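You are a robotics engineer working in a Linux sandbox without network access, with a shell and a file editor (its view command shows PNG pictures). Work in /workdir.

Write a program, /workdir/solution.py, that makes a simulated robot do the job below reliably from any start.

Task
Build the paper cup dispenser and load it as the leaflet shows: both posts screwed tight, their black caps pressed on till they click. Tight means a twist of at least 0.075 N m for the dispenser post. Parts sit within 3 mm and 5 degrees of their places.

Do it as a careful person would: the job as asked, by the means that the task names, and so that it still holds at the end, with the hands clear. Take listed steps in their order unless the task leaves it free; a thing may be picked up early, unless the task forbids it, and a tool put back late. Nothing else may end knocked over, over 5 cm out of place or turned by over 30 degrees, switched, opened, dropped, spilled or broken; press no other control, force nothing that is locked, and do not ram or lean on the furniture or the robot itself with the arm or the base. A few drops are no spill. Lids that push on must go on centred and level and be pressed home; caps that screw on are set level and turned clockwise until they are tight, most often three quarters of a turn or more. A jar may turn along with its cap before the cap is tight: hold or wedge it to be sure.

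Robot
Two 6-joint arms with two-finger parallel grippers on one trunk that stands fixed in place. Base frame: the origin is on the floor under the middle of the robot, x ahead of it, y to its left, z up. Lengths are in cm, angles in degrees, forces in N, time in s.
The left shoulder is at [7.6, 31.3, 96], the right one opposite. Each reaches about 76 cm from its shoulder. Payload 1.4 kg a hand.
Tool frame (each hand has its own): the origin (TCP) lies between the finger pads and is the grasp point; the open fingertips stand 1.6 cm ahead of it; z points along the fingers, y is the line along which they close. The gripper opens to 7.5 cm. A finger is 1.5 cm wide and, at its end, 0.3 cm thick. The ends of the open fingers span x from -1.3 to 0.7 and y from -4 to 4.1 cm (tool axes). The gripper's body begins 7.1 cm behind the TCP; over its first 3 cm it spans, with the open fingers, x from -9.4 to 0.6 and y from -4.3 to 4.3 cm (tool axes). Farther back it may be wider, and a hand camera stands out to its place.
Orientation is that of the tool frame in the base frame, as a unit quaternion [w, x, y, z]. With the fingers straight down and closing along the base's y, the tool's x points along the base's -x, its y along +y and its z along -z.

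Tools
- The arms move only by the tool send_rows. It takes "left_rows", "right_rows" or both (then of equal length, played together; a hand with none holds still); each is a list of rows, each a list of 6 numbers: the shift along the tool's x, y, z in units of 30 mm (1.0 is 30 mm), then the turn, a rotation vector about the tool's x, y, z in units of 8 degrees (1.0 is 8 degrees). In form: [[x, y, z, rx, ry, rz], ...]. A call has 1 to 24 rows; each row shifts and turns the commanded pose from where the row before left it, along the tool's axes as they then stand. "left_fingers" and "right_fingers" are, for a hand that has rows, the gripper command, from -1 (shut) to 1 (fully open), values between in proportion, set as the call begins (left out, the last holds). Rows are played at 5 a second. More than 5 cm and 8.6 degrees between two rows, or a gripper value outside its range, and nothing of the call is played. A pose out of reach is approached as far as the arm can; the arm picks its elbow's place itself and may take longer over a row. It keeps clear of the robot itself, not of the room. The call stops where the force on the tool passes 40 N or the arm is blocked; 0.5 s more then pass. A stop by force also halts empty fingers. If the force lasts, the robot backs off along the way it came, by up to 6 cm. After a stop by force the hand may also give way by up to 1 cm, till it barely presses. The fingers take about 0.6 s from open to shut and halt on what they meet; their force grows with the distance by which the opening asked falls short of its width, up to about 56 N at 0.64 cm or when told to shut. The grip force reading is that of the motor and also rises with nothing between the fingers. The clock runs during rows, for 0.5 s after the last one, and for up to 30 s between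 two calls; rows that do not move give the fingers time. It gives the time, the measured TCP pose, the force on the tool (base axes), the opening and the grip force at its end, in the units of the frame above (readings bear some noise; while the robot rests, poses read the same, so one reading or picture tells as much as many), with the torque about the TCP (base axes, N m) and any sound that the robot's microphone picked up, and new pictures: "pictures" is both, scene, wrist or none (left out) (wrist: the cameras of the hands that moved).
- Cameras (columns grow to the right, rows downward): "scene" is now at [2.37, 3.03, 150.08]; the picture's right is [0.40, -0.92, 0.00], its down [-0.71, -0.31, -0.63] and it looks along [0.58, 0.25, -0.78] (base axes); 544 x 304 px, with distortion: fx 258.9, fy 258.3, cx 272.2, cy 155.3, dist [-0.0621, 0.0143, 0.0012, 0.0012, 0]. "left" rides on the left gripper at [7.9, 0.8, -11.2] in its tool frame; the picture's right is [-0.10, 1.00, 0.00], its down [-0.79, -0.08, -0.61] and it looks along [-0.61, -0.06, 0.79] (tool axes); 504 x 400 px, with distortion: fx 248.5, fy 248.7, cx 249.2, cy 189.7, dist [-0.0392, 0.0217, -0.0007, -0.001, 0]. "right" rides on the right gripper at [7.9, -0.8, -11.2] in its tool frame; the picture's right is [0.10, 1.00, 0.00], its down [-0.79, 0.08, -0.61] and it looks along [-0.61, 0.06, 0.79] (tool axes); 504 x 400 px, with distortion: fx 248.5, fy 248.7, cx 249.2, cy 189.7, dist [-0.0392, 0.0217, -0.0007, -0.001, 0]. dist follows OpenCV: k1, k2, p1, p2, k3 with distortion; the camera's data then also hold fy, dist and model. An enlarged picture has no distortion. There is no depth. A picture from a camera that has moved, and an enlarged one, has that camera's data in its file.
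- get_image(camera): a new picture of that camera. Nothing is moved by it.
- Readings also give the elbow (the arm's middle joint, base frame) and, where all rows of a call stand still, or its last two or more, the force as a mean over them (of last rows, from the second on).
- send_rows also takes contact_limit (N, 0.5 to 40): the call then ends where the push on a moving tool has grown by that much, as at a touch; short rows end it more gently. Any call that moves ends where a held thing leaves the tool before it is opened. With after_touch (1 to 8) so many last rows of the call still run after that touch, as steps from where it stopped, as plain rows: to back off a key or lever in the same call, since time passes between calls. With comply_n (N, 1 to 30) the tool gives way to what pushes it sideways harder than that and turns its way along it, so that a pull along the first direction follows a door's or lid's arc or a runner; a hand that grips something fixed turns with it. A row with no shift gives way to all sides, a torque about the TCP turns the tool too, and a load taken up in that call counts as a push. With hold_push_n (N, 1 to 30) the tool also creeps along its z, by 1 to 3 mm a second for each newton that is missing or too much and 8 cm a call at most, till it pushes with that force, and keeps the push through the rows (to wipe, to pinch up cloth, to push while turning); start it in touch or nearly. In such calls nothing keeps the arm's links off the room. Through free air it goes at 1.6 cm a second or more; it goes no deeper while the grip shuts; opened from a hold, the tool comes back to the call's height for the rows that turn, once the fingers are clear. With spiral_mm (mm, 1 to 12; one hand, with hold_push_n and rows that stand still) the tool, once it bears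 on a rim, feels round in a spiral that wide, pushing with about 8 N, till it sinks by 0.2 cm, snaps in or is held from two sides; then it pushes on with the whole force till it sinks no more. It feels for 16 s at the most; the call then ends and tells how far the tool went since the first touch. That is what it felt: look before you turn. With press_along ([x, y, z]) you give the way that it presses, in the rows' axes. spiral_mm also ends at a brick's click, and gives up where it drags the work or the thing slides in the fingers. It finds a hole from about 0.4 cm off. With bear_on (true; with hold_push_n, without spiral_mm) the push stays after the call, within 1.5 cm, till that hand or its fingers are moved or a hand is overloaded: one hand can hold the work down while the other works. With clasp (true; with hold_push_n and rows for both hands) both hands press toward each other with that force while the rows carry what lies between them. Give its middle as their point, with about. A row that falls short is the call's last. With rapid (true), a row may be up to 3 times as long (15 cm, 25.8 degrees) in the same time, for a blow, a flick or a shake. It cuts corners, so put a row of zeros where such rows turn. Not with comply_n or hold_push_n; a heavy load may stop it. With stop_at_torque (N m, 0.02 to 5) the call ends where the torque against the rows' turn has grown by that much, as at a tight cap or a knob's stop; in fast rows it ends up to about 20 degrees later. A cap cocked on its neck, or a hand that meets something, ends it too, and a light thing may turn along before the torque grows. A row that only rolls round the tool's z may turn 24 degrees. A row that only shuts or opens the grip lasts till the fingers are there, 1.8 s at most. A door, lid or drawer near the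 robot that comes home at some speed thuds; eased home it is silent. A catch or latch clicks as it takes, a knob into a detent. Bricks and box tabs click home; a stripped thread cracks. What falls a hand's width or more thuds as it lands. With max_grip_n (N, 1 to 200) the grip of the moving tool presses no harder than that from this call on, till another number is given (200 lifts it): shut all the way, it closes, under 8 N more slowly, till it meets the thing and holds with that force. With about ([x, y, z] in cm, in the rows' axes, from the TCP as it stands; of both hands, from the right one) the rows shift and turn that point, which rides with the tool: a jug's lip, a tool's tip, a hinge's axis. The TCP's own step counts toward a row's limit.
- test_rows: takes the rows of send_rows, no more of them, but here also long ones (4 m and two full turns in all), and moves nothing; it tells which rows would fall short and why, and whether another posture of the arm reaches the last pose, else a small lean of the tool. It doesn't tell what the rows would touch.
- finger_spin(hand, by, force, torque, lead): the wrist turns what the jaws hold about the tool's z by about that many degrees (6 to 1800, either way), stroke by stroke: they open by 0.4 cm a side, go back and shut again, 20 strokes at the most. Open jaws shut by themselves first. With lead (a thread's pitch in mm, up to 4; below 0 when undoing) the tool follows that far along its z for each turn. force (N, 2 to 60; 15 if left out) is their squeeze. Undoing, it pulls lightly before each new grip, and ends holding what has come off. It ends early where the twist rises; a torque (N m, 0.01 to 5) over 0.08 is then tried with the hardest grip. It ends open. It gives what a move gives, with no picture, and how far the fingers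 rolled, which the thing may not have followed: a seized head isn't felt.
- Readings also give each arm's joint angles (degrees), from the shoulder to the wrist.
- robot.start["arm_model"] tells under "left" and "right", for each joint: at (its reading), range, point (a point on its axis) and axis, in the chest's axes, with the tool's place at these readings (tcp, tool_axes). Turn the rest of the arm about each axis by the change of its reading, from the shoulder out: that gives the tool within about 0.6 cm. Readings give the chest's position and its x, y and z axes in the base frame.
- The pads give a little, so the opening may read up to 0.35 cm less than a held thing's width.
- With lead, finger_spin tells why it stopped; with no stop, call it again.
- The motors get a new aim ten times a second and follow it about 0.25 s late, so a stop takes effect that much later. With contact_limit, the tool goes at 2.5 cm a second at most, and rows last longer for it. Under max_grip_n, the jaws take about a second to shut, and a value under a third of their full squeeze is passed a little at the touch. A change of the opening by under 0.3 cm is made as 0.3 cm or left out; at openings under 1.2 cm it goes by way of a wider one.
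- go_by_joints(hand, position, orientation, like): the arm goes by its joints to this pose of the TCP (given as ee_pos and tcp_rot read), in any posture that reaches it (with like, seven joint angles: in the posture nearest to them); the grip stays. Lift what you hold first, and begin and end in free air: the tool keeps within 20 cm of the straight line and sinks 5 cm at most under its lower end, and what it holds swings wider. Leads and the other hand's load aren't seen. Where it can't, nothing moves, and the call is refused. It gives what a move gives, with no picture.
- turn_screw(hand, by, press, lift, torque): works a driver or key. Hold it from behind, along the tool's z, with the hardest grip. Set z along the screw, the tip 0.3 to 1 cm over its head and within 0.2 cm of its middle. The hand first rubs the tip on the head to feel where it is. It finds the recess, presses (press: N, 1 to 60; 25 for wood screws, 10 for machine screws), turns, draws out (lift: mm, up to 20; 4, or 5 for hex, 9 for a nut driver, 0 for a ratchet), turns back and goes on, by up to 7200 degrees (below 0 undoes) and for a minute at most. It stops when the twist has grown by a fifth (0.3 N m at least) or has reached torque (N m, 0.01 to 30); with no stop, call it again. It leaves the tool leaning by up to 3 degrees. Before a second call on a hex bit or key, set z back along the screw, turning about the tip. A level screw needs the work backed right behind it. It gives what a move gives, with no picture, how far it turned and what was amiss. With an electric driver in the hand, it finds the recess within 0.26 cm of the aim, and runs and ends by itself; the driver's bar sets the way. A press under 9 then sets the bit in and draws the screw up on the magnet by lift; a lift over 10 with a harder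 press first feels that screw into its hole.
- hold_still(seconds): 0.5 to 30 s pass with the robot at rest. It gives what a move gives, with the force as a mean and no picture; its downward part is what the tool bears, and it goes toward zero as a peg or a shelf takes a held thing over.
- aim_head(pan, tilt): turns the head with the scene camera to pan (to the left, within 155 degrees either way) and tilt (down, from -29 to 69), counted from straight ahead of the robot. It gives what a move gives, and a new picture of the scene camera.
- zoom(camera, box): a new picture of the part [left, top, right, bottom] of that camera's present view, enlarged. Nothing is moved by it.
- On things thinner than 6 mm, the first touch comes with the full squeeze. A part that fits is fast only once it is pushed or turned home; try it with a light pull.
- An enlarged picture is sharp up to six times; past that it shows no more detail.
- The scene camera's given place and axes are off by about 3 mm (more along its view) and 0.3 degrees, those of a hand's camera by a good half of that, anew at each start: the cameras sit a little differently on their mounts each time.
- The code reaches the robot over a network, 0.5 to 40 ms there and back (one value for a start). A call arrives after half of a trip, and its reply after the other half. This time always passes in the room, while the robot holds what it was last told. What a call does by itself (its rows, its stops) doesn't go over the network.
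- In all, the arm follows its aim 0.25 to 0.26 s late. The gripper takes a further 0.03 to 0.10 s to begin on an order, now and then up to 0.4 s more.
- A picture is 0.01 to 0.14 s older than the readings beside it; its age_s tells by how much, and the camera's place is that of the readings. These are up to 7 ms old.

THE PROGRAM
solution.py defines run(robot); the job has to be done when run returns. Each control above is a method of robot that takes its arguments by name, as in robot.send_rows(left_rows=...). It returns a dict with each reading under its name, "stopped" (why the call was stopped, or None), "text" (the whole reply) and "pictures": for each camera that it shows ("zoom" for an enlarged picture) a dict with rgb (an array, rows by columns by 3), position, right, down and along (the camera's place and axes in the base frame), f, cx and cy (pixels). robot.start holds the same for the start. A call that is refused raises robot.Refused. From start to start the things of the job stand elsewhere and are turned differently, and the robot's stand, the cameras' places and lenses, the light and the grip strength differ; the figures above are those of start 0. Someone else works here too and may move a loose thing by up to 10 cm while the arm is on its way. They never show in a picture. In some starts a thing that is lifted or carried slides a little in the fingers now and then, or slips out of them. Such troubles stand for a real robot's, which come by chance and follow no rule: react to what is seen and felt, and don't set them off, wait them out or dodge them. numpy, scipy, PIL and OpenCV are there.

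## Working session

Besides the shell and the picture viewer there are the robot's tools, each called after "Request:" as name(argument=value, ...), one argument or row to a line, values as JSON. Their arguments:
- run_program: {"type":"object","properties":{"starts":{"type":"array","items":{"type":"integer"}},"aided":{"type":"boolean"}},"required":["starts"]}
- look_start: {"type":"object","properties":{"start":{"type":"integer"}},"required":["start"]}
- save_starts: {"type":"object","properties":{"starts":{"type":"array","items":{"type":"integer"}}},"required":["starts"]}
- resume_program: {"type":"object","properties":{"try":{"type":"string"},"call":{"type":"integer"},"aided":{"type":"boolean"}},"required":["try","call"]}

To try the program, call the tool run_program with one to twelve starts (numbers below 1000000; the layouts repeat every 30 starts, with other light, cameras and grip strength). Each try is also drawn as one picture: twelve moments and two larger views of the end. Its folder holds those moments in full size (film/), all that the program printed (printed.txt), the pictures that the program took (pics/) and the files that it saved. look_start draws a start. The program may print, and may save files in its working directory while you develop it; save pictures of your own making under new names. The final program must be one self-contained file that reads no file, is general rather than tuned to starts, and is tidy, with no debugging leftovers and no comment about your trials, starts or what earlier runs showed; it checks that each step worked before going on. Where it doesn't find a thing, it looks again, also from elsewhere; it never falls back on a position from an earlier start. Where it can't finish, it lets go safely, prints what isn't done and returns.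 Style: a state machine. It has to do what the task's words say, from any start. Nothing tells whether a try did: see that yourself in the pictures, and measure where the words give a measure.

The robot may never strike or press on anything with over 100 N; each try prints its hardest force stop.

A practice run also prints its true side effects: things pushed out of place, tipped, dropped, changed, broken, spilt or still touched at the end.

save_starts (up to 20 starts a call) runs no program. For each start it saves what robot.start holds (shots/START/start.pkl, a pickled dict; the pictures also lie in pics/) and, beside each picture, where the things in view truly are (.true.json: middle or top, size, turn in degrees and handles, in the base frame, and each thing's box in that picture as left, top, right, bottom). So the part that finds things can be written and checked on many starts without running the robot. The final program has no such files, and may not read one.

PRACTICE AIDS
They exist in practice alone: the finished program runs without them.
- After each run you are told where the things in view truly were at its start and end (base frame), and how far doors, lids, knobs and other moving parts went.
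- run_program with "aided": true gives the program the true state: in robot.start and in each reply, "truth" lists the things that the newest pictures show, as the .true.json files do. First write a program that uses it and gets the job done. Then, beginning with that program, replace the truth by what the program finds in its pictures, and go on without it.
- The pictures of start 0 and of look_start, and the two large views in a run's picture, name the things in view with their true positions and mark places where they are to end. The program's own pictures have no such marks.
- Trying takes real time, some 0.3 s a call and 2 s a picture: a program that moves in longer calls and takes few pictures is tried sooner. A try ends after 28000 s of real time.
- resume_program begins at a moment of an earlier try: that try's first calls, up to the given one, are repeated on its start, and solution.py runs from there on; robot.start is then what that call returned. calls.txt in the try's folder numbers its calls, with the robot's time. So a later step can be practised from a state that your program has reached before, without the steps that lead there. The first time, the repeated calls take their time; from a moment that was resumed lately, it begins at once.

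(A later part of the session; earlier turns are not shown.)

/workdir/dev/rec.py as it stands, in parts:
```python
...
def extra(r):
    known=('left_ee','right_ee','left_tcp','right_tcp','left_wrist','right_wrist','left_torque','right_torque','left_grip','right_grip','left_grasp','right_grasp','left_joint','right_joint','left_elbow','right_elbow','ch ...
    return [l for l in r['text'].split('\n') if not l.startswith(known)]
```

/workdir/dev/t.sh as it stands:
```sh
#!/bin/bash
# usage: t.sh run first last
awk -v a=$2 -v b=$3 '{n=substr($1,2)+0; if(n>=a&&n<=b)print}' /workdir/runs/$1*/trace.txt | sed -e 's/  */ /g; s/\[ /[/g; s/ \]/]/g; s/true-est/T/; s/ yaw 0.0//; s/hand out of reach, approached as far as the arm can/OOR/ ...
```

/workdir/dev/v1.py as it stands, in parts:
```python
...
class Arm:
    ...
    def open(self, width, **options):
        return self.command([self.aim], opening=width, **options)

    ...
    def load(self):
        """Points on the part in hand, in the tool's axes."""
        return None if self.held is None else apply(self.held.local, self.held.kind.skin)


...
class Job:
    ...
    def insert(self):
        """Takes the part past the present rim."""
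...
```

Request:
run_program(
  starts=[308,327,300,304,305,311,313,320],
  aided=true,
)

```text
start 308: the program ran to its end; ended at 1307 s after 1091 calls; force stops 0; side effects: none; picture: runs/031_start308/film.png
truly, at the start (base frame, cm): dispenser foot middle [52.8, 2.0, 74.1], turned -69.0 degrees; blue ring plate middle [49.2, 31.2, 75.0], turned 0.0 degrees; rubber collar middle [50.0, 21.2, 74.9], turned 26.0 degrees; clear dispenser tube middle [70.8, 11.8, 75.7], turned 50.0 degrees; white ring plate middle [49.3, -29.0, 75.0], turned 0.0 degrees; tasting cup stack middle [63.0, -16.6, 79.4], turned 118.0 degrees; dispenser lid middle [52.3, -18.0, 75.2], turned -90.0 degrees; dispenser post middle [62.7, 32.7, 83.1], turned -90.0 degrees; dispenser post middle [62.8, -30.5, 83.1], turned -90.0 degrees; post cap middle [38.0, 17.0, 73.8], turned 82.0 degrees; post cap middle [38.2, -18.6, 73.8], turned -94.0 degrees; first dispenser parts board middle [53.2, 25.7, 73.9], turned -90.0 degrees
truly, at the end (base frame, cm): dispenser foot middle [52.2, 1.3, 74.1], turned -67.0 degrees; blue ring plate middle [52.2, 1.3, 81.8], turned -67.0 degrees; rubber collar middle [52.3, 1.3, 82.5], turned 0.0 degrees; clear dispenser tube middle [52.3, 1.3, 87.6], turned -90.0 degrees; white ring plate middle [52.2, 1.3, 91.0], turned 113.0 degrees; tasting cup stack middle [52.3, 1.3, 84.0], turned 139.0 degrees; dispenser lid middle [52.3, 1.3, 93.3], turned -77.0 degrees; dispenser post middle [50.2, 6.1, 83.5], turned -118.0 degrees; dispenser post middle [54.2, -3.5, 83.5], turned -58.0 degrees; post cap middle [50.2, 6.1, 92.4], turned 148.0 degrees; post cap middle [54.2, -3.5, 92.4], turned 150.0 degrees; first dispenser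 parts board middle [53.2, 25.7, 73.9], turned -90.0 degrees; second dispenser parts board middle [53.3, -23.5, 73.9], turned -90.0 degrees
[243] screw: Setback: the post is not in the fingers.
[558 802s]    ! ['stopped in row 8 (right hand): the held thing left the tool; the commanded pose is now the measured one']
[558] set_down: Setback: a move was stopped in row 8 (right hand): the held thing left the tool.
[750] inspect: Setback: the cap has not clicked.
[1091 1307s] END fitted 10
calls 1091 real 2720 cpu 172 MB 365 {'aim_head': 2, 'send_rows': 2040, 'zoom': 379}

start 327: the program ran to its end; ended at 1142 s after 984 calls; force stops 0; side effects: none; picture: runs/031_start327/film.png
truly, at the start (base frame, cm): dispenser foot middle [51.4, -5.9, 74.1], turned -85.0 degrees; blue ring plate middle [49.3, 27.0, 75.0], turned 0.0 degrees; rubber collar middle [52.3, 16.0, 74.9], turned -90.0 degrees; clear dispenser tube middle [72.1, 12.0, 78.0], turned -115.0 degrees; white ring plate middle [49.3, -34.0, 75.0], turned 0.0 degrees; tasting cup stack middle [66.4, -22.4, 79.4], turned -141.0 degrees; dispenser lid middle [49.2, -24.8, 75.2], turned -38.0 degrees; dispenser post middle [62.8, 28.5, 83.1], turned -90.0 degrees; dispenser post middle [62.8, -35.5, 83.1], turned -90.0 degrees; post cap middle [41.3, 6.6, 74.0], turned 67.0 degrees; post cap middle [41.1, -13.5, 74.0], turned 80.0 degrees; first dispenser parts board middle [53.3, 21.5, 73.9], turned -90.0 degrees; second dispenser parts board middle [53.3, -28.5, 73.9], turned -90.0 degrees
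truly, at the end (base frame, cm): dispenser foot middle [51.4, -5.9, 74.1], turned -85.0 degrees; blue ring plate middle [51.4, -5.9, 81.8], turned -85.0 degrees; rubber collar middle [51.4, -5.9, 82.5], turned -124.0 degrees; clear dispenser tube middle [51.4, -5.9, 87.6], turned -169.0 degrees; white ring plate middle [51.3, -5.9, 91.0], turned 95.0 degrees; tasting cup stack middle [51.4, -5.9, 84.1], turned -124.0 degrees; dispenser lid middle [51.4, -5.9, 93.3], turned -23.0 degrees; dispenser post middle [50.9, -0.7, 83.5], turned -123.0 degrees; dispenser post middle [51.8, -11.1, 83.5], turned -54.0 degrees; post cap middle [50.9, -0.7, 92.4], turned 63.0 degrees; post cap middle [51.8, -11.1, 92.4], turned 85.0 degrees; second dispenser parts board middle [53.3, -28.5, 73.9], turned -90.0 degrees; first dispenser parts board middle [53.3, 21.5, 73.9], turned -90.0 degrees
[503] pick: Setback: the white plate is not in the fingers.
[512 721s]   check board 0.75 board 0.66 foot 0.55 lid 0.61 white plate 0.22 LOST cups 0.53 cap 0.48 cap 0.49
[545 751s]    ! ['right hand out of reach, approached as far as the arm can: row 21 (row 21: joint 4 at its end (1 is at the shoulder); short by 0.9 cm and 3.0 degrees)']
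[545] set_down: Setback: the right arm did not get there.
[984 1142s] END fitted 10
calls 984 real 2534 cpu 165 MB 367 {'aim_head': 2, 'send_rows': 1852, 'zoom': 370}

start 300: the program ran to its end; ended at 1161 s after 890 calls; force stops 0; side effects: none; picture: runs/031_start300/film.png
truly, at the start (base frame, cm): dispenser foot middle [54.8, 16.5, 74.1], turned -90.0 degrees; blue ring plate middle [49.3, 47.0, 75.0], turned 0.0 degrees; rubber collar middle [52.3, 36.0, 74.9], turned -90.0 degrees; clear dispenser tube middle [69.2, 39.4, 78.4], turned 72.0 degrees; white ring plate middle [49.3, -14.0, 75.0], turned 0.0 degrees; tasting cup stack middle [71.0, 2.6, 78.6], turned -23.0 degrees; dispenser lid middle [50.4, -2.2, 75.2], turned -24.0 degrees; dispenser post middle [62.8, 48.5, 83.1], turned -90.0 degrees; dispenser post middle [62.8, -15.5, 83.1], turned -90.0 degrees; post cap middle [45.4, 26.1, 74.0], turned -112.0 degrees; post cap middle [49.7, 6.4, 74.0], turned -138.0 degrees; second dispenser parts board middle [53.3, -8.5, 73.9], turned -90.0 degrees; first dispenser parts board middle [53.3, 41.5, 73.9], turned -90.0 degrees
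truly, at the end (base frame, cm): dispenser foot middle [54.8, 16.5, 74.1], turned -91.0 degrees; blue ring plate middle [54.8, 16.5, 81.8], turned -91.0 degrees; rubber collar middle [54.8, 16.4, 82.5], turned -130.0 degrees; clear dispenser tube middle [54.9, 16.4, 87.6], turned 48.0 degrees; white ring plate middle [54.8, 16.4, 91.0], turned -91.0 degrees; tasting cup stack middle [54.9, 16.5, 84.0], turned -16.0 degrees; dispenser lid middle [55.0, 16.4, 93.3], turned 3.0 degrees; dispenser post middle [54.8, 21.7, 83.5], turned -119.0 degrees; dispenser post middle [54.7, 11.3, 83.5], turned -62.0 degrees; post cap middle [54.8, 21.7, 92.4], turned -114.0 degrees; post cap middle [54.7, 11.3, 92.4], turned -129.0 degrees; first dispenser parts board middle [53.3, 41.5, 73.9], turned -90.0 degrees
[890 1161s] END fitted 10
calls 890 real 2468 cpu 177 MB 361 {'aim_head': 3, 'send_rows': 1834, 'zoom': 307}

start 304: the program ran to its end; ended at 1063 s after 805 calls; force stops 0; side effects: none; picture: runs/031_start304/film.png
truly, at the start (base frame, cm): dispenser foot middle [50.4, 7.7, 74.1], turned -98.0 degrees; blue ring plate middle [44.8, 35.8, 75.0], turned -3.0 degrees; rubber collar middle [45.6, 26.2, 74.9], turned -47.0 degrees; clear dispenser tube middle [68.3, 29.1, 75.7], turned 83.0 degrees; white ring plate middle [43.0, -24.0, 75.0], turned 0.0 degrees; tasting cup stack middle [54.7, -8.6, 79.4], turned 59.0 degrees; dispenser lid middle [46.4, -14.3, 75.2], turned 9.0 degrees; dispenser post middle [58.4, 36.6, 83.1], turned -93.0 degrees; dispenser post middle [56.5, -25.6, 83.1], turned -90.0 degrees; post cap middle [40.8, 19.9, 74.8], turned -8.0 degrees; post cap middle [39.7, -4.0, 74.0], turned -30.0 degrees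; second dispenser parts board middle [47.0, -18.5, 73.9], turned -90.0 degrees; first dispenser parts board middle [48.6, 30.1, 73.9], turned -93.0 degrees
truly, at the end (base frame, cm): dispenser foot middle [50.5, 7.7, 74.1], turned -98.0 degrees; blue ring plate middle [50.5, 7.7, 81.8], turned -98.0 degrees; rubber collar middle [50.5, 7.7, 82.5], turned -85.0 degrees; clear dispenser tube middle [50.5, 7.7, 87.6], turned 116.0 degrees; white ring plate middle [50.5, 7.7, 91.0], turned 82.0 degrees; tasting cup stack middle [50.6, 7.6, 84.0], turned 68.0 degrees; dispenser lid middle [50.6, 7.7, 93.3], turned 29.0 degrees; dispenser post middle [51.3, 12.9, 83.5], turned -121.0 degrees; dispenser post middle [49.8, 2.6, 83.5], turned -58.0 degrees; post cap middle [51.3, 12.9, 92.4], turned -17.0 degrees; post cap middle [49.8, 2.6, 92.4], turned -18.0 degrees; first dispenser parts board middle [48.6, 30.1, 73.9], turned -93.0 degrees; second dispenser parts board middle [47.0, -18.5, 73.9], turned -90.0 degrees
[805 1063s] END fitted 10
calls 805 real 2159 cpu 147 MB 371 {'aim_head': 2, 'send_rows': 1565, 'zoom': 305}

start 305: the program ran to its end; ended at 986 s after 785 calls; force stops 0; side effects: none; picture: runs/031_start305/film.png
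truly, at the start (base frame, cm): dispenser foot middle [44.4, 3.2, 74.1], turned -101.0 degrees; blue ring plate middle [39.3, 32.0, 75.0], turned 0.0 degrees; rubber collar middle [42.3, 21.0, 74.9], turned -90.0 degrees; clear dispenser tube middle [63.3, 32.3, 78.0], turned -46.0 degrees; white ring plate middle [37.2, -28.3, 75.0], turned -3.0 degrees; tasting cup stack middle [54.8, -1.7, 75.4], turned 176.0 degrees; dispenser lid middle [43.0, -19.0, 75.2], turned -75.0 degrees; dispenser post middle [52.8, 33.5, 83.1], turned -90.0 degrees; dispenser post middle [50.6, -30.5, 83.1], turned -93.0 degrees; post cap middle [28.5, 22.1, 74.0], turned 38.0 degrees; post cap middle [31.4, -18.9, 74.8], turned 34.0 degrees; second dispenser parts board middle [41.5, -23.0, 73.9], turned -93.0 degrees; first dispenser parts board middle [43.3, 26.5, 73.9], turned -90.0 degrees
truly, at the end (base frame, cm): dispenser foot middle [44.6, 3.3, 74.1], turned -99.0 degrees; blue ring plate middle [44.5, 3.3, 81.8], turned -100.0 degrees; rubber collar middle [44.5, 3.3, 82.5], turned -130.0 degrees; clear dispenser tube middle [44.5, 3.4, 87.6], turned -96.0 degrees; white ring plate middle [44.5, 3.3, 91.0], turned 81.0 degrees; tasting cup stack middle [44.5, 3.4, 84.0], turned 16.0 degrees; dispenser lid middle [44.5, 3.4, 93.3], turned -55.0 degrees; dispenser post middle [45.4, 8.4, 83.5], turned -121.0 degrees; dispenser post middle [43.7, -1.8, 83.5], turned -53.0 degrees; post cap middle [45.4, 8.4, 92.4], turned -102.0 degrees; post cap middle [43.7, -1.8, 92.4], turned 56.0 degrees; first dispenser parts board middle [43.3, 26.5, 73.9], turned -90.0 degrees; second dispenser parts board middle [41.5, -23.0, 73.9], turned -93.0 degrees
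[785 986s] END fitted 10
calls 785 real 2097 cpu 165 MB 351 {'aim_head': 2, 'send_rows': 1461, 'zoom': 305}

start 311: the program ran to its end; ended at 1147 s after 933 calls; force stops 0; side effects: none; picture: runs/031_start311/film.png
truly, at the start (base frame, cm): dispenser foot middle [48.3, 11.1, 74.1], turned -80.0 degrees; blue ring plate middle [44.1, 40.9, 75.0], turned 4.0 degrees; rubber collar middle [45.9, 31.1, 74.9], turned 167.0 degrees; clear dispenser tube middle [68.8, 25.5, 75.7], turned -108.0 degrees; white ring plate middle [44.3, -19.0, 75.0], turned 0.0 degrees; tasting cup stack middle [58.2, -5.2, 79.4], turned 117.0 degrees; dispenser lid middle [48.1, -11.1, 75.2], turned 178.0 degrees; dispenser post middle [57.4, 43.3, 83.1], turned -86.0 degrees; dispenser post middle [57.8, -20.5, 83.1], turned -90.0 degrees; post cap middle [35.1, 36.2, 74.8], turned -176.0 degrees; post cap middle [34.5, -0.8, 73.8], turned 18.0 degrees; first dispenser parts board middle [48.5, 35.7, 73.9], turned -86.0 degrees; second dispenser parts board middle [48.3, -13.5, 73.9], turned -90.0 degrees
truly, at the end (base frame, cm): dispenser foot middle [48.5, 11.2, 74.1], turned -80.0 degrees; blue ring plate middle [48.5, 11.1, 81.8], turned -80.0 degrees; rubber collar middle [48.5, 11.1, 82.5], turned 135.0 degrees; clear dispenser tube middle [48.5, 11.1, 87.6], turned -63.0 degrees; white ring plate middle [48.5, 11.1, 91.0], turned 100.0 degrees; tasting cup stack middle [48.4, 11.1, 84.0], turned 123.0 degrees; dispenser lid middle [48.5, 11.1, 93.3], turned -163.0 degrees; dispenser post middle [47.5, 16.3, 83.5], turned -117.0 degrees; dispenser post middle [49.4, 6.0, 83.5], turned -60.0 degrees; post cap middle [47.5, 16.3, 92.4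], turned 162.0 degrees; post cap middle [49.4, 6.0, 92.4], turned -32.0 degrees; first dispenser parts board middle [48.4, 35.7, 73.9], turned -86.0 degrees
[933 1147s] END fitted 10
calls 933 real 2423 cpu 161 MB 362 {'aim_head': 2, 'send_rows': 1797, 'zoom': 318}

start 313: the program ran to its end; ended at 1095 s after 897 calls; force stops 0; side effects: none; picture: runs/031_start313/film.png
truly, at the start (base frame, cm): dispenser foot middle [49.5, 2.9, 74.1], turned -78.0 degrees; blue ring plate middle [44.3, 37.0, 75.0], turned 0.0 degrees; rubber collar middle [47.3, 26.0, 74.9], turned -90.0 degrees; clear dispenser tube middle [64.7, 34.3, 78.0], turned -90.0 degrees; white ring plate middle [44.3, -24.0, 75.0], turned 0.0 degrees; tasting cup stack middle [70.8, -15.1, 78.6], turned 122.0 degrees; dispenser lid middle [45.3, -15.5, 75.2], turned 104.0 degrees; dispenser post middle [57.8, 38.5, 83.1], turned -90.0 degrees; dispenser post middle [57.8, -25.5, 83.1], turned -90.0 degrees; post cap middle [42.4, 16.2, 74.0], turned -153.0 degrees; post cap middle [35.4, -12.0, 74.8], turned 56.0 degrees; second dispenser parts board middle [48.3, -18.5, 73.9], turned -90.0 degrees; first dispenser parts board middle [48.3, 31.5, 73.9], turned -90.0 degrees
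truly, at the end (base frame, cm): dispenser foot middle [49.6, 3.0, 74.1], turned -77.0 degrees; blue ring plate middle [49.6, 3.0, 81.8], turned -77.0 degrees; rubber collar middle [49.6, 2.9, 82.5], turned -123.0 degrees; clear dispenser tube middle [49.6, 3.0, 87.6], turned -119.0 degrees; white ring plate middle [49.6, 3.0, 91.0], turned -77.0 degrees; tasting cup stack middle [49.6, 3.0, 84.0], turned 147.0 degrees; dispenser lid middle [49.6, 3.0, 93.3], turned 116.0 degrees; dispenser post middle [48.4, 8.1, 83.5], turned -123.0 degrees; dispenser post middle [50.8, -2.1, 83.5], turned -68.0 degrees; post cap middle [48.4, 8.1, 92.4], turned -160.0 degrees; post cap middle [50.8, -2.1, 92.4], turned 58.0 degrees; first dispenser parts board middle [48.3, 31.5, 73.9], turned -90.0 degrees; second dispenser parts board middle [48.3, -18.5, 73.9], turned -90.0 degrees
[897 1095s] END fitted 10
calls 897 real 2367 cpu 157 MB 381 {'aim_head': 3, 'send_rows': 1725, 'zoom': 341}

start 320: the program ran to its end; ended at 1080 s after 883 calls; force stops 0; side effects: none; picture: runs/031_start320/film.png
truly, at the start (base frame, cm): dispenser foot middle [49.6, 11.5, 74.1], turned -123.0 degrees; blue ring plate middle [40.9, 41.2, 75.0], turned 2.0 degrees; rubber collar middle [44.4, 30.3, 74.9], turned -88.0 degrees; clear dispenser tube middle [65.3, 30.6, 78.0], turned -76.0 degrees; white ring plate middle [44.3, -19.0, 75.0], turned 0.0 degrees; tasting cup stack middle [59.7, -8.4, 79.4], turned 103.0 degrees; dispenser lid middle [46.5, -10.7, 75.2], turned 86.0 degrees; dispenser post middle [54.4, 43.2, 83.1], turned -88.0 degrees; dispenser post middle [57.8, -20.5, 83.1], turned -90.0 degrees; post cap middle [35.8, 33.3, 74.8], turned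 114.0 degrees; post cap middle [35.4, 0.9, 74.0], turned 137.0 degrees; second dispenser parts board middle [48.3, -13.5, 73.9], turned -90.0 degrees; first dispenser parts board middle [45.2, 35.9, 73.9], turned -88.0 degrees
truly, at the end (base frame, cm): dispenser foot middle [49.6, 11.5, 74.1], turned -122.0 degrees; blue ring plate middle [49.6, 11.5, 81.8], turned 58.0 degrees; rubber collar middle [49.7, 11.5, 82.5], turned -77.0 degrees; clear dispenser tube middle [49.7, 11.6, 87.6], turned -108.0 degrees; white ring plate middle [49.7, 11.5, 91.0], turned 58.0 degrees; tasting cup stack middle [49.7, 11.6, 84.1], turned 124.0 degrees; dispenser lid middle [49.7, 11.5, 93.3], turned 104.0 degrees; dispenser post middle [52.4, 15.9, 83.5], turned -118.0 degrees; dispenser post middle [46.9, 7.1, 83.5], turned -60.0 degrees; post cap middle [52.4, 15.9, 92.4], turned 82.0 degrees; post cap middle [46.9, 7.1, 92.4], turned 144.0 degrees; first dispenser parts board middle [45.2, 35.9, 73.9], turned -88.0 degrees
[883 1080s] END fitted 10
calls 883 real 2461 cpu 145 MB 358 {'aim_head': 3, 'send_rows': 1827, 'zoom': 345}
```

```bash
cd /workdir; dev/t.sh 031_start308 186 300 175 | cut -c1-175 | head -90
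```

```text
[191 312s] feed False off [0.14 -0.25 2.32] lean 0.6 miss [-0.19 -0.22 -0.52] lag [0.13 1.2 -0.19 1.49 -0.12 0.26]
[192 317s] wiggle 0.8 off [0.01 0.27 1.7] lean 1.7 lag [0.2 0.38 0.23 0.72 -0.13 -0.03]
[192 317s] feed True off [0.01 0.27 1.7] lean 1.7 miss [0.25 0.09 0.1] lag [0.2 0.38 0.23 0.72 -0.13 -0.03]
[192 317s] feed True off [0.01 0.27 1.7] lean 1.7 miss [0.25 0.09 0.1] lag [0.2 0.38 0.23 0.72 -0.13 -0.03]
[194 317s] look ['r4', 'l5'] all 0.65 post 0.73/199 moved [0.26 0.11 0.] 1.5 off [0.02 -0.01 1.7] lean 0.2 T [1.03 -0.26 -0.08] tilt 0 z0 1.6
[194 317s] SCREW
[196 326s] ! ['stopped in row 12 (right hand): the torque grew by the amount asked; the commanded pose is now the measured one']
[198 331s] settle True off [0. 0. 1.5] lean 0.3 miss [0.13 0.01 0.13] lag [-0.14 0.62 -1.02 0.13 -0.3 0.13]
[199 335s] ! ['stopped in row 12 (right hand): the torque grew by the amount asked; the commanded pose is now the measured one']
[202 340s] settle False off [0. 0. 1.5] lean 0.3 miss [0.33 0.13 0.21] lag [-0.1 0.74 -1.59 -0.55 -0.42 -0.31]
[206 351s] settle False off [0. 0. 1.5] lean 0.3 miss [0.41 0.2 0.26] lag [0.19 -1.96 2.15 -2.85 0.1 -0.06]
[207 354s] ! ['stopped in row 7 (right hand): the torque grew by the amount asked; the commanded pose is now the measured one']
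[210 357s] settle False off [0. 0. 1.5] lean 0.3 miss [0.01 0.08 0.07] lag [-0.13 -1.95 2.67 -2.19 0.14 0.3]
[214 369s] settle False off [0. 0. 1.5] lean 0.3 miss [-0.34 0.44 0.36] lag [0.26 -1.97 1.4 0.2 0.96 -0.5]
[218 382s] settle False off [0. 0. 1.5] lean 0.3 miss [0.18 0.93 0.43] lag [0.69 -1.05 -0.82 -1.53 0.89 0.29]
[219 384s] ! ['stopped in row 7 (right hand): the torque grew by the amount asked; the commanded pose is now the measured one']
[222 387s] settle False off [0. 0. 1.5] lean 0.3 miss [0.02 0.21 0.] lag [0.19 -0.45 1.74 -1.81 0.47 0.3]
[226 398s] settle False off [0. 0. 1.5] lean 0.3 miss [2.22 0.42 -0.14] lag [0.19 -0.37 0.04 -4.05 0.3 -0.46]
[230 411s] settle False off [0. 0. 1.5] lean 0.3 miss [2.83 -0.95 -0.25] lag [-1.46 -0.78 1.41 -5.11 -2.06 0.58]
[234 422s] settle False off [0. 0. 1.5] lean 0.3 miss [0.04 0.32 0.29] lag [0.22 -1.5 1.13 -1.1 0.34 -0.3]
[238 433s] settle False off [0. 0. 1.5] lean 0.3 miss [-0.62 1.15 0.65] lag [1.45 -2.63 1.2 -0.02 1.91 -0.3]
[242 445s] settle False off [0. 0. 1.5] lean 0.3 miss [-0.21 -0.59 -0.31] lag [-0.22 -1.65 1.68 -0.42 0.18 -0.15]
[243 451s] ! ['stopped in row 17 (right hand): the torque grew by the amount asked; the commanded pose is now the measured one']
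[243 451s] SETBACK in screw post the post is not in the fingers
[243 451s] RECOVER
[244 452s] REVIEW
[252 458s] look ['s3'] all 0.73 post 0.63/91 moved [0. 0.02 0.] 0.1 off [0.01 -0.01 1.5] lean 0.3 T [1.03 -0.18 -0.07] tilt 0 z0 1.4
[252 458s] check board 0.72 board 0.74 foot 0.00 blue plate 0.66 lid 0.62 white plate 0.70 cups 0.57 collar 0.69 cap 0.38 cap 0.56 tube 0.31
[252 458s] LOOK_AHEAD
[252 458s] CHOOSE
[252 458s] PICK post right w 1.2 at [0. 0. 12.2] tilt 28 cost 0.2 
[256 466s] look ['r1', 'r2'] all 0.61 post 0.53/247 moved [0.09 0.07 -0.08] 0.2 off [0.04 -0.12 1.43] lean 0.5 T [0.92 -0.23 0.] tilt 0 z0 1.4
[258 467s] look ['r1'] all 0.66 post 0.61/140 moved [0.02 0.01 -0.04] 0.2 off [0.04 -0.14 1.39] lean 0.5 T [0.88 -0.26 0.05] tilt 0 z0 1.4
[259 468s] settle True off [0.04 -0.14 1.39] lean 0.5 miss [-0.01 0.05 -0.08] lag [0.21 0.76 -0.56 -0.03 -0.3 -0.39]
[260 471s] SCREW
[263 480s] settle True off [0. 0. 1.5] lean 0.3 miss [0.08 0.07 0.05] lag [-0.15 -0.18 1.6 -1.25 0.28 0.26]
[267 494s] settle False off [0. 0. 1.5] lean 0.3 miss [-0.16 -0.05 -0.36] lag [0.19 -1.05 2.1 -1.52 0.26 0.27]
[271 506s] settle False off [0. 0. 1.5] lean 0.3 miss [-0. -0.02 0.58] lag [-0.15 -0.79 1.28 -0.82 0.3 0.3]
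[273 517s] settle True off [0. 0. 1.5] lean 0.3 miss [0.05 -0.16 -0.21] lag [-0.21 0.86 -0.59 0.44 0.16 0.35]
[277 528s] settle False off [0. 0. 1.5] lean 0.3 miss [-0.02 0.04 0.43] lag [-0.1 -0.46 0.9 -1. 0.3 0.3]
[281 540s] settle False off [0. 0. 1.5] lean 0.3 miss [0.05 0.02 0.47] lag [-0.13 -1.38 0.64 -0.65 0.19 0.38]
[282 548s] ! ['stopped in row 20 (right hand): the torque grew by the amount asked; the commanded pose is now the measured one']
[283 552s] settle True off [0. 0. 1.5] lean 0.3 miss [-0.14 -0.03 -0.21] lag [-0.19 0.86 -0.59 0.44 0.35 0.31]
[284 557s] ! ['stopped in row 15 (right hand): the torque grew by the amount asked; the commanded pose is now the measured one']
[284 557s] RELEASE turned 1944
[286 559s] INSPECT
[289 559s] look ['s6', 'l4', 'r1'] all 0.61 foot 0.51/208 moved [-0.07 -0.14 -0.] 1.0 off [0. 0. 1.2] lean 0.3 T [1.03 -0.22 1.12] tilt 0 z0 0.0 FOOT [-0.07 -0.14 -0.]
[289 559s] best_of post 0.57 from first 0.22 0.1 T [0.93 -0.19 -0.01] tilt 0 z0 1.2
[289 559s] look ['s6', 'l4', 'r1'] all 0.65 post 0.59/281 moved [0. -0.01 -0.02] 0.2 off [-0.03 -0.03 1.25] lean 0.6 T [0.9 -0.19 0.] tilt 0 z0 1.2
[289 559s] REVIEW
[297 566s] check board 0.72 board 0.74 foot 0.67 blue plate 0.66 lid 0.63 white plate 0.69 cups 0.58 collar 0.68 cap 0.39 cap 0.55 tube 0.32
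[297 566s] LOOK_AHEAD
[297 566s] CHOOSE
[300 566s] best_of blue plate 0.70 from first 0.05 0.3 T [0.96 -0.34 -0.05] tilt 0 z0 1.6
[300 566s] look ['s6', 'l5', 'r6'] all 0.76 foot 0.78/21 moved [0. 0. 0.] 0.0 T [1.03 -0.22 1.13] tilt 0 z0 0.0
[300 566s] PICK blue plate left w 2.6 at [-5.29 0. 1.27] tilt 28 cost 0.7 
```

```bash
cd /workdir; dev/t.sh 031_start327 486 600 175 | head -70
```

```text
[487 699s] check board 0.75 board 0.68 foot 0.56 lid 0.61 white plate 0.58 cups 0.53 cap 0.49 cap 0.49
[487 699s] LOOK_AHEAD
[487 699s] CHOOSE
[490 699s] best_of white plate 0.81 from first 0.09 0.4 T [-1.35 0.19 0.01] tilt 0 z0 1.6
[490 699s] look ['s5', 'l6', 'r5'] all 0.73 foot 0.75/52 moved [0.01 -0. -0.] 0.1 T [-1.09 0.04 1.13] tilt 0 z0 0.0
[490 699s] PICK white plate right w 2.6 at [4.54 0. 1.71] tilt 56 cost 4.0 
[494 706s] look ['r1', 'r2'] all 0.74 white plate 0.78/485 moved [-0.04 -0.02 0.02] 0.1 T [-1.26 0.18 -0.06] tilt 0 z0 1.6
[496 708s] look ['r1'] all 0.67 white plate 0.69/237 moved [0.01 0.01 -0.] 0.0 T [-1.27 0.17 -0.06] tilt 0 z0 1.6
[502 713s] settle False miss [-0.14 -0.04 -0.17] lag [0.08 -0.41 0.11 0.2 -0.01 0.31]
[503 714s] SETBACK in pick white plate the white plate is not in the fingers
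[503 714s] RECOVER
[504 716s] REVIEW
[512 721s] check board 0.75 board 0.66 foot 0.55 lid 0.61 white plate 0.22 LOST cups 0.53 cap 0.48 cap 0.49
[529 721s] look ['s1'] all 0.61 foot 0.47/39 moved [-0. -0. -0.] 0.0 T [-1.09 0.05 1.13] tilt 0 z0 0.0
[529 721s] look ['l1'] all 0.61 foot 0.58/40 moved [-0.01 -0. 0.] 0.0 T [-1.08 0.05 1.13] tilt 0 z0 0.0
[529 721s] look ['r1'] all 0.57 foot 0.67/41 moved [-0. 0. 0.] 0.0 T [-1.08 0.05 1.13] tilt 0 z0 0.0
[529 721s] look ['s3', 'l2', 'r2'] all 0.66 foot 0.74/219 moved [-0.01 -0.01 0.] 0.0 T [-1.07 0.05 1.13] tilt 0 z0 0.0
[529 721s] find white plate 0.50 [51.03 -33.53 74.7] lean 7 T [-1.33 0.13 0.] tilt 7 z0 0.5
[529 721s] LOOK_AHEAD
[529 721s] CHOOSE
[532 721s] best_of white plate 0.68 from first 0.13 0.2 T [-1.23 0.09 0.05] tilt 7 z0 0.5
[532 721s] look ['s5', 'l6', 'r5'] all 0.73 white plate 0.83/663 moved [0.11 -0.02 0.04] 0.1 T [-1.33 0.11 0.01] tilt 7 z0 0.5
[532 721s] PICK white plate right w 2.6 at [5.35 0. 1.98] tilt 0 cost 6.7 RELAY
[536 738s] look ['r1', 'r2'] all 0.78 white plate 0.78/322 moved [0.1 0.11 0.] 0.1 T [-1.43 0. 0.01] tilt 7 z0 0.5
[538 740s] look ['r2'] all 0.79 white plate 0.81/274 moved [-0.03 -0.05 0.] 0.1 T [-1.4 0.05 0.01] tilt 7 z0 0.5
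[541 743s] settle True miss [0.03 0.01 0.1] lag [-0.14 0.49 -0.29 0.5 -0.32 0.25]
[542 744s] LIFT opening 2.5
[544 745s] best_of white plate 0.80 from first 0.16 1.0 T [-1.78 0.21 -0.08] tilt 7 z0 3.3
[544 745s] look ['r2'] all 0.80 white plate 0.81/257 moved [-0.14 0.03 -0.14] 0.3 off [-27.38 3.78 4.] lean 6.0 yaw 37.0 T [-1.65 0.19 0.06] tilt 7 z0 3.3
[544 745s] SET_DOWN
[545 751s] ! ['right OOR: row 21 (row 21: joint 4 at its end (1 is at the shoulder); short by 0.9 cm and 3.0 degrees)']
[545 751s] SETBACK in set_down white plate the right arm did not get there
[545 751s] RECOVER
[546 751s] best_of white plate 0.74 from first 0.02 0.2 T [-1.4 0.26 -0.22] tilt 2 z0 20.3
[546 751s] look ['r2'] all 0.69 white plate 0.75/255 moved [-0.05 0.09 -0.02] 0.1 off [-2.84 18.66 20.75] lean 1.9 yaw -40.4 T [-1.35 0.17 -0.2] tilt 2 z0 20.3
[546 751s] REVIEW
[553 755s] check board 0.75 board 0.69 foot 0.57 lid 0.61 cups 0.52 cap 0.48 cap 0.49
[553 755s] REDIRECT
[553 755s] SET_DOWN
[555 762s] best_of white plate 0.70 from first 0.01 0.5 T [-1.2 -0.04 -0.14] tilt 1 z0 2.5
[555 762s] look ['r2'] all 0.70 white plate 0.72/253 moved [-0.14 -0.12 -0.07] 0.1 off [4.76 13.44 2.74] lean 1.2 yaw -5.2 T [-1.06 0.08 -0.08] tilt 1 z0 2.5
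[556 762s] look ['r1'] all 0.69 white plate 0.66/145 moved [0.01 -0.02 0.03] 0.2 off [4.74 13.43 2.77] lean 1.0 yaw -5.2 T [-1.07 0.1 -0.21] tilt 1 z0 2.5
[558 765s] settle True off [4.18 12.62 0.7] lean 0.2 yaw -5.5 miss [-0.05 -0.03 -0.09] lag [-0.19 0.66 -0.58 -0.06 -0.3 0.26]
[560 766s] feed False off [3.99 12.86 0.05] lean 0.2 yaw -5.5 miss [0.18 0.18 -0.34] lag [0.14 1.79 -0.52 -0.5 0.46 -0.18]
[562 769s] REVIEW
[570 775s] check board 0.76 board 0.69 foot 0.57 lid 0.61 white plate 0.53 cups 0.51 cap 0.48 cap 0.47
[570 775s] LOOK_AHEAD
[570 775s] CHOOSE
[573 775s] best_of white plate 0.72 from first 0.47 0.5 T [-0.97 0.09 -0.18] tilt 0 z0 0.0
[573 775s] look ['s6', 'l6', 'r6'] all 0.70 white plate 0.74/690 moved [0.01 -0.03 -0.07] 0.1 T [-0.98 0.12 -0.12] tilt 0 z0 0.0
[573 775s] PICK white plate left w 2.6 at [-5.58 0. 1.78] tilt 49 cost 3.7 
[577 782s] look ['l1', 'l4'] all 0.68 white plate 0.72/539 moved [0.01 -0.03 0.01] 0.1 T [-0.99 0.15 -0.13] tilt 0 z0 0.0
[579 784s] look ['l3'] all 0.72 white plate 0.75/328 moved [-0. -0. 0.01] 0.0 T [-0.99 0.15 -0.14] tilt 0 z0 0.0
[585 790s] settle False miss [-0.02 -0.01 0.01] lag [0.09 0.57 -0.04 0.2 0.33 -0.08]
[586 791s] LIFT opening 2.5
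[588 792s] best_of white plate 0.73 from first 0.04 0.5 T [-1.12 0.2 -0.14] tilt 0 z0 2.9
[588 792s] look ['l3'] all 0.72 white plate 0.75/204 moved [-0.05 -0.01 0.01] 0.1 off [3.96 12.88 3.02] lean 0.6 yaw -5.3 T [-1.08 0.22 -0.15] tilt 0 z0 2.9
[588 792s] REDIRECT
[588 792s] CARRY white plate left w 2.6 at [-5.63 0.07 1.79] tilt 49 cost 1.1 
[590 796s] best_of white plate 0.72 from first 0.08 0.2 T [-1.27 0.04 -0.08] tilt 0 z0 21.3
[590 796s] look ['l3'] all 0.66 white plate 0.73/212 moved [0.02 -0.07 0.03] 0.2 off [0.18 0.16 21.45] lean 0.7 yaw -0.2 T [-1.29 0.11 -0.12] tilt 0 z0 21.3
[592 796s] look ['l1', 's4'] all 0.58 white plate 0.64/215 moved [0.02 0.03 0.02] 0.1 off [0.21 0.14 21.47] lean 0.7 yaw -0.1 T [-1.3 0.09 -0.13] tilt 0 z0 21.3
[594 796s] look ['l3', 's5'] all 0.63 white plate 0.70/384 moved [-0. 0.01 0.01] 0.0 off [0.22 0.14 21.48] lean 0.7 yaw -0.1 T [-1.3 0.08 -0.14] tilt 0 z0 21.3
[596 802s] look ['r1'] all 0.54 white plate 0.54/84 moved [0. 0. 0.] 0.0 off [0.23 0.11 21.5] lean 0.6 yaw -0.1 T [-1.34 0.07 -0.16] tilt 0 z0 21.3
[598 802s] best_of white plate 0.66 from first 0.02 0.1 T [-1.33 0.08 -0.14] tilt 0 z0 21.3
[598 802s] look ['l3', 'r3'] all 0.65 white plate 0.68/464 moved [0.01 0.01 0.01] 0.2 off [0.23 0.11 21.49] lean 0.6 yaw -0.0 T [-1.33 0.07 -0.16] tilt 0 z0 21.3
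[598 802s] ALIGN
```

```bash
cd /workdir; cat > t.py <<'E'
import sys,pickle; sys.path.insert(0,'dev')
from rp import *
L=pickle.load(open('runs/031_start308/log.pkl','rb'))['log']
for i in range(194,244):
    e=L[i]; r=e['reply']
    if e['name']=='send_rows' and 'right_rows' in e['args']:
        q=np.array(r['right_joint angles'])[[0,1,3,4,5,6]]-(0,0,0,0,90,0)
        ft=[t for t in r['truth'] if 'foot' in t['name']][0]
        print(i+1,len(e['args']['right_rows']),'%5.2f'%e['args'].get('right_fingers',np.nan),'w %.2f'%r['right_gripper_width'],np.array(r['right_ee_pos']),'q',q.round(0),'F',np.array(r['right_wrist_force']).round(0),'T',np.array(r['right_torque']),'S' if r['stopped'] else '',np.array(ft['centre'][:2]),ft['yaw'],[x[:60] for x in extra(r) if 'torque grew' not in x and 'stops so far' not in x])
E
OMP_NUM_THREADS=1 python t.py | sed 's/  */ /g'
```

```text
196 13 -1.00 w 1.09 [54.41 -1.52 87.5 ] q [32. 55. 49. 51. 17. 48.] F [2. 3. 2.] T [-0.14 0.02 0.02] S [52.8 2. ] -69.0 []
197 16 -0.25 w 2.80 [55.45 -1.53 89.16] q [ 26. 60. 37. 60. -25. -54.] F [-10. -5. 3.] T [-0.04 0.03 -0.08] [52.8 2. ] -69.0 []
198 2 nan w 2.80 [54.22 -2.23 87.09] q [ 26. 62. 37. 62. -25. -54.] F [-9. -3. 1.] T [ 0.01 0.03 -0.05] [52.8 2. ] -69.0 []
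199 20 -1.00 w 1.12 [53.79 -1.92 87.23] q [29. 49. 61. 39. -4. 1.] F [-2. -2. -1.] T [ 0.31 -0.22 -0.05] S [52.8 1.9] -70.0 []
200 10 -0.25 w 2.83 [55.44 -1.75 89.07] q [ 26. 61. 35. 62. -24. -55.] F [-9. -4. 1.] T [-0.02 0.08 -0.04] [52.8 1.9] -69.0 []
201 2 nan w 2.83 [54.01 -2.34 87.09] q [ 26. 62. 38. 63. -24. -54.] F [-10. -4. 0.] T [ 0.01 -0.07 0.02] [52.8 1.9] -69.0 []
202 2 nan w 2.83 [54.05 -2.35 87.02] q [ 26. 62. 37. 64. -24. -54.] F [-10. -5. 1.] T [ 0.04 -0.07 0.04] [52.8 1.9] -69.0 []
203 20 -1.00 w 1.12 [54.74 -0.65 88.15] q [34. 61. 37. 62. 22. 67.] F [-8. -6. 4.] T [-0.26 0.4 0.12] [52.8 1.9] -69.0 []
204 18 -0.25 w 2.83 [54.85 -2.1 88.23] q [ 26. 60. 39. 60. -24. -54.] F [-9. -4. 2.] T [ 0.01 0.12 -0.06] [52.8 1.9] -69.0 []
205 2 nan w 2.83 [54.16 -2.4 86.89] q [ 26. 62. 37. 63. -24. -55.] F [-5. -1. 3.] T [ 0.02 0.04 -0.04] [52.8 1.9] -69.0 []
206 2 nan w 2.83 [53.97 -2.41 86.96] q [ 26. 62. 36. 64. -25. -54.] F [8. 3. 6.] T [-0.02 0.04 -0.03] [52.8 1.9] -69.0 []
207 20 -1.00 w 1.12 [53.9 -2.65 86.95] q [ 27. 55. 51. 50. -19. -36.] F [-4. -3. -2.] T [ 0.41 -0.26 -0.03] S [52.8 1.8] -70.0 []
208 5 -0.25 w 2.83 [54.65 -1.95 88.39] q [ 26. 60. 37. 62. -24. -54.] F [-8. -3. 1.] T [-0.04 0.07 -0.08] [52.8 1.8] -70.0 []
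209 2 nan w 2.83 [54.15 -2.36 87.03] q [ 26. 62. 36. 64. -24. -54.] F [-2. -0. 2.] T [-0.01 -0.01 -0.04] [52.8 1.8] -70.0 []
210 2 nan w 2.83 [54.37 -2.31 87.17] q [ 26. 63. 34. 65. -24. -54.] F [-7. -4. -1.] T [ 0. -0.07 -0.04] [52.8 1.8] -70.0 []
211 20 -1.00 w 1.12 [56.35 -0.12 89.88] q [33. 62. 31. 63. 22. 68.] F [-6. -5. 6.] T [-0.26 0.29 0.11] [53.5 1.7] -64.0 []
212 18 -0.25 w 2.83 [56.05 -1.99 88.96] q [ 26. 61. 35. 61. -23. -54.] F [-9. -5. 2.] T [ 0.07 0.09 -0.04] [53.5 1.7] -64.0 []
213 2 nan w 2.83 [54.96 -2.48 86.79] q [ 26. 63. 35. 63. -23. -55.] F [9. 2. 5.] T [ 0.06 0.11 -0.03] [53.5 1.7] -64.0 []
214 2 nan w 2.86 [54.69 -2.61 86.94] q [ 26. 63. 35. 64. -23. -55.] F [9. 1. 0.] T [ 0.03 0.02 -0.04] [53.5 1.6] -65.0 []
215 20 -1.00 w 1.12 [54.86 -0.54 88.3 ] q [33. 62. 34. 64. 21. 68.] F [-5. -6. 4.] T [-0.08 0.3 0.1 ] [53.2 1.3] -69.0 []
216 18 -0.25 w 2.86 [55.17 -2.77 88.59] q [ 26. 61. 36. 63. -23. -54.] F [-6. -7. 4.] T [ 0.2 0.11 -0.14] [53.2 1.3] -69.0 []
217 2 nan w 2.83 [54.06 -3.11 86.61] q [ 26. 62. 38. 63. -23. -54.] F [ 8. -2. 8.] T [ 0.31 0.16 -0.09] [53.2 1.3] -69.0 []
218 2 nan w 2.83 [54.13 -2.98 86.76] q [ 26. 62. 37. 64. -23. -54.] F [-6. -8. 1.] T [ 0.15 0. -0.03] [53.2 1.3] -69.0 []
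219 21 -1.00 w 1.12 [54.64 -3.25 86.94] q [ 26. 60. 41. 60. -22. -52.] F [-1. -1. -2.] T [0.2 0.1 0. ] S [53.1 1.1] -70.0 []
220 3 -0.25 w 2.83 [54.13 -2.37 87.21] q [ 26. 62. 37. 63. -24. -54.] F [-2. -6. 2.] T [ 0.33 0.07 -0.03] [53.1 1.1] -70.0 []
221 2 nan w 2.83 [54.13 -2.18 87.22] q [ 26. 62. 36. 64. -24. -54.] F [ 1. -5. 4.] T [ 0.27 0.12 -0.05] [53.1 1.1] -70.0 []
222 2 nan w 2.83 [54.18 -2.12 87.24] q [ 26. 63. 35. 64. -24. -54.] F [ 6. -2. 5.] T [ 0.42 0.05 -0.05] [53.1 1.1] -70.0 []
223 21 -1.00 w 1.09 [55.76 -1.05 88.88] q [33. 61. 35. 62. 24. 67.] F [-4. -9. 4.] T [-0.19 0.27 0.08] [53.2 1.1] -69.0 []
224 18 -0.25 w 2.83 [57.1 -3.06 88.59] q [ 25. 61. 36. 59. -21. -54.] F [-6. -9. 2.] T [ 0.37 0.08 -0.24] [54.6 1.1] -57.0 []
225 2 nan w 2.86 [55.67 -3.28 86.62] q [ 26. 62. 38. 60. -21. -54.] F [13. -4. 4.] T [ 0.34 0.18 -0.23] [54.6 1.1] -57.0 []
226 2 nan w 2.80 [51.99 -2.3 87.32] q [ 28. 60. 38. 67. -23. -54.] F [-4. -9. 1.] T [ 0.27 -0.3 -0.07] [51.9 1.4] -77.0 []
227 21 -1.00 w 0.98 [51.41 -1.37 87.79] q [34. 61. 35. 72. 20. 67.] F [ -6. -11. 6.] T [ 0.6 -0.49 0.12] [50.2 1.9] -92.0 []
228 18 -0.25 w 2.77 [50.7 -0.39 88.94] q [ 28. 60. 37. 69. -29. -54.] F [-8. -5. 7.] T [-0.07 -0.01 -0.1 ] [50.2 1.9] -92.0 []
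229 2 nan w 2.74 [50.83 -1.05 87.23] q [ 28. 62. 36. 70. -29. -54.] F [ 5. 1. 10.] T [-0.05 -0.05 -0.01] [50.2 1.9] -92.0 []
230 2 nan w 2.83 [51.47 -1.21 87.4 ] q [ 27. 62. 35. 69. -29. -55.] F [-1. 2. 11.] T [-0.22 0. -0.03] [50.2 1.9] -92.0 []
231 21 -1.00 w 0.95 [56.23 -1.73 89.02] q [33. 61. 36. 61. 25. 66.] F [-3. -6. 9.] T [-0.18 0.37 0.12] [52.7 1.2] -70.0 []
232 19 -0.25 w 2.83 [55.13 -2.19 88.77] q [ 26. 60. 36. 62. -24. -55.] F [-9. -7. 9.] T [ 0.21 -0.21 -0.12] [52.7 1.2] -70.0 []
233 2 nan w 2.83 [54.29 -2.5 86.89] q [ 26. 63. 36. 64. -24. -55.] F [-9. -7. 8.] T [ 0.26 -0.26 -0.07] [52.7 1.2] -70.0 []
234 2 nan w 2.83 [54.31 -2.48 86.94] q [ 26. 63. 35. 64. -24. -55.] F [ 6. -2. 10.] T [ 0.32 -0.17 -0.03] [52.7 1.2] -70.0 []
235 20 -1.00 w 1.15 [56.42 -0.55 88.12] q [34. 62. 35. 60. 25. 66.] F [-4. -6. 7.] T [-0.42 0.48 0.09] [53.8 1.2] -60.0 []
236 18 -0.25 w 2.86 [56.23 -3.4 87.74] q [ 25. 61. 38. 60. -22. -54.] F [-2. -6. 8.] T [ 0.61 -0.03 -0.18] [53.9 1.2] -60.0 []
237 2 nan w 2.88 [55.3 -3.58 86.18] q [ 25. 63. 36. 62. -22. -54.] F [ 5. -6. 8.] T [ 0.71 -0.02 -0.09] [53.9 1.2] -60.0 []
238 2 nan w 2.88 [54.87 -3.06 86.65] q [ 26. 63. 36. 63. -22. -54.] F [ 9. -6. 5.] T [ 0.68 -0.11 -0.16] [53.6 1.2] -62.0 []
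239 20 -1.00 w 1.12 [55.54 -0.44 88.44] q [34. 62. 34. 63. 24. 67.] F [-3. -9. 6.] T [-0.2 0.18 0.07] [53.1 1. ] -66.0 []
240 18 -0.25 w 2.86 [57.07 -2.63 87.99] q [ 25. 62. 37. 58. -22. -54.] F [ 1. -8. 8.] T [ 0.57 0.42 -0.31] [55.1 1.4] -49.0 []
241 2 nan w 2.86 [55.74 -2.34 86.71] q [ 26. 63. 36. 60. -23. -54.] F [-5. -9. 4.] T [ 0.31 0.21 -0.29] [55. 1.4] -49.0 []
242 2 nan w 2.86 [54.4 -1.31 87.69] q [ 27. 62. 35. 63. -24. -54.] F [-5. -8. 2.] T [ 0.26 0.16 -0.3 ] [54.8 1.5] -50.0 []
243 21 -1.00 w 0.45 [51.48 -1.6 86. ] q [32. 52. 58. 48. 9. 28.] F [2. 1. 2.] T [ 0.18 -0.33 -0.11] S [52.4 1.5] -66.0 []
244 1 -0.36 w 2.44 [51.63 -1.86 86.06] q [32. 52. 58. 48. 9. 28.] F [-1. -0. 1.] T [ 0.16 -0.36 -0.1 ] [52.4 1.5] -66.0 []
```

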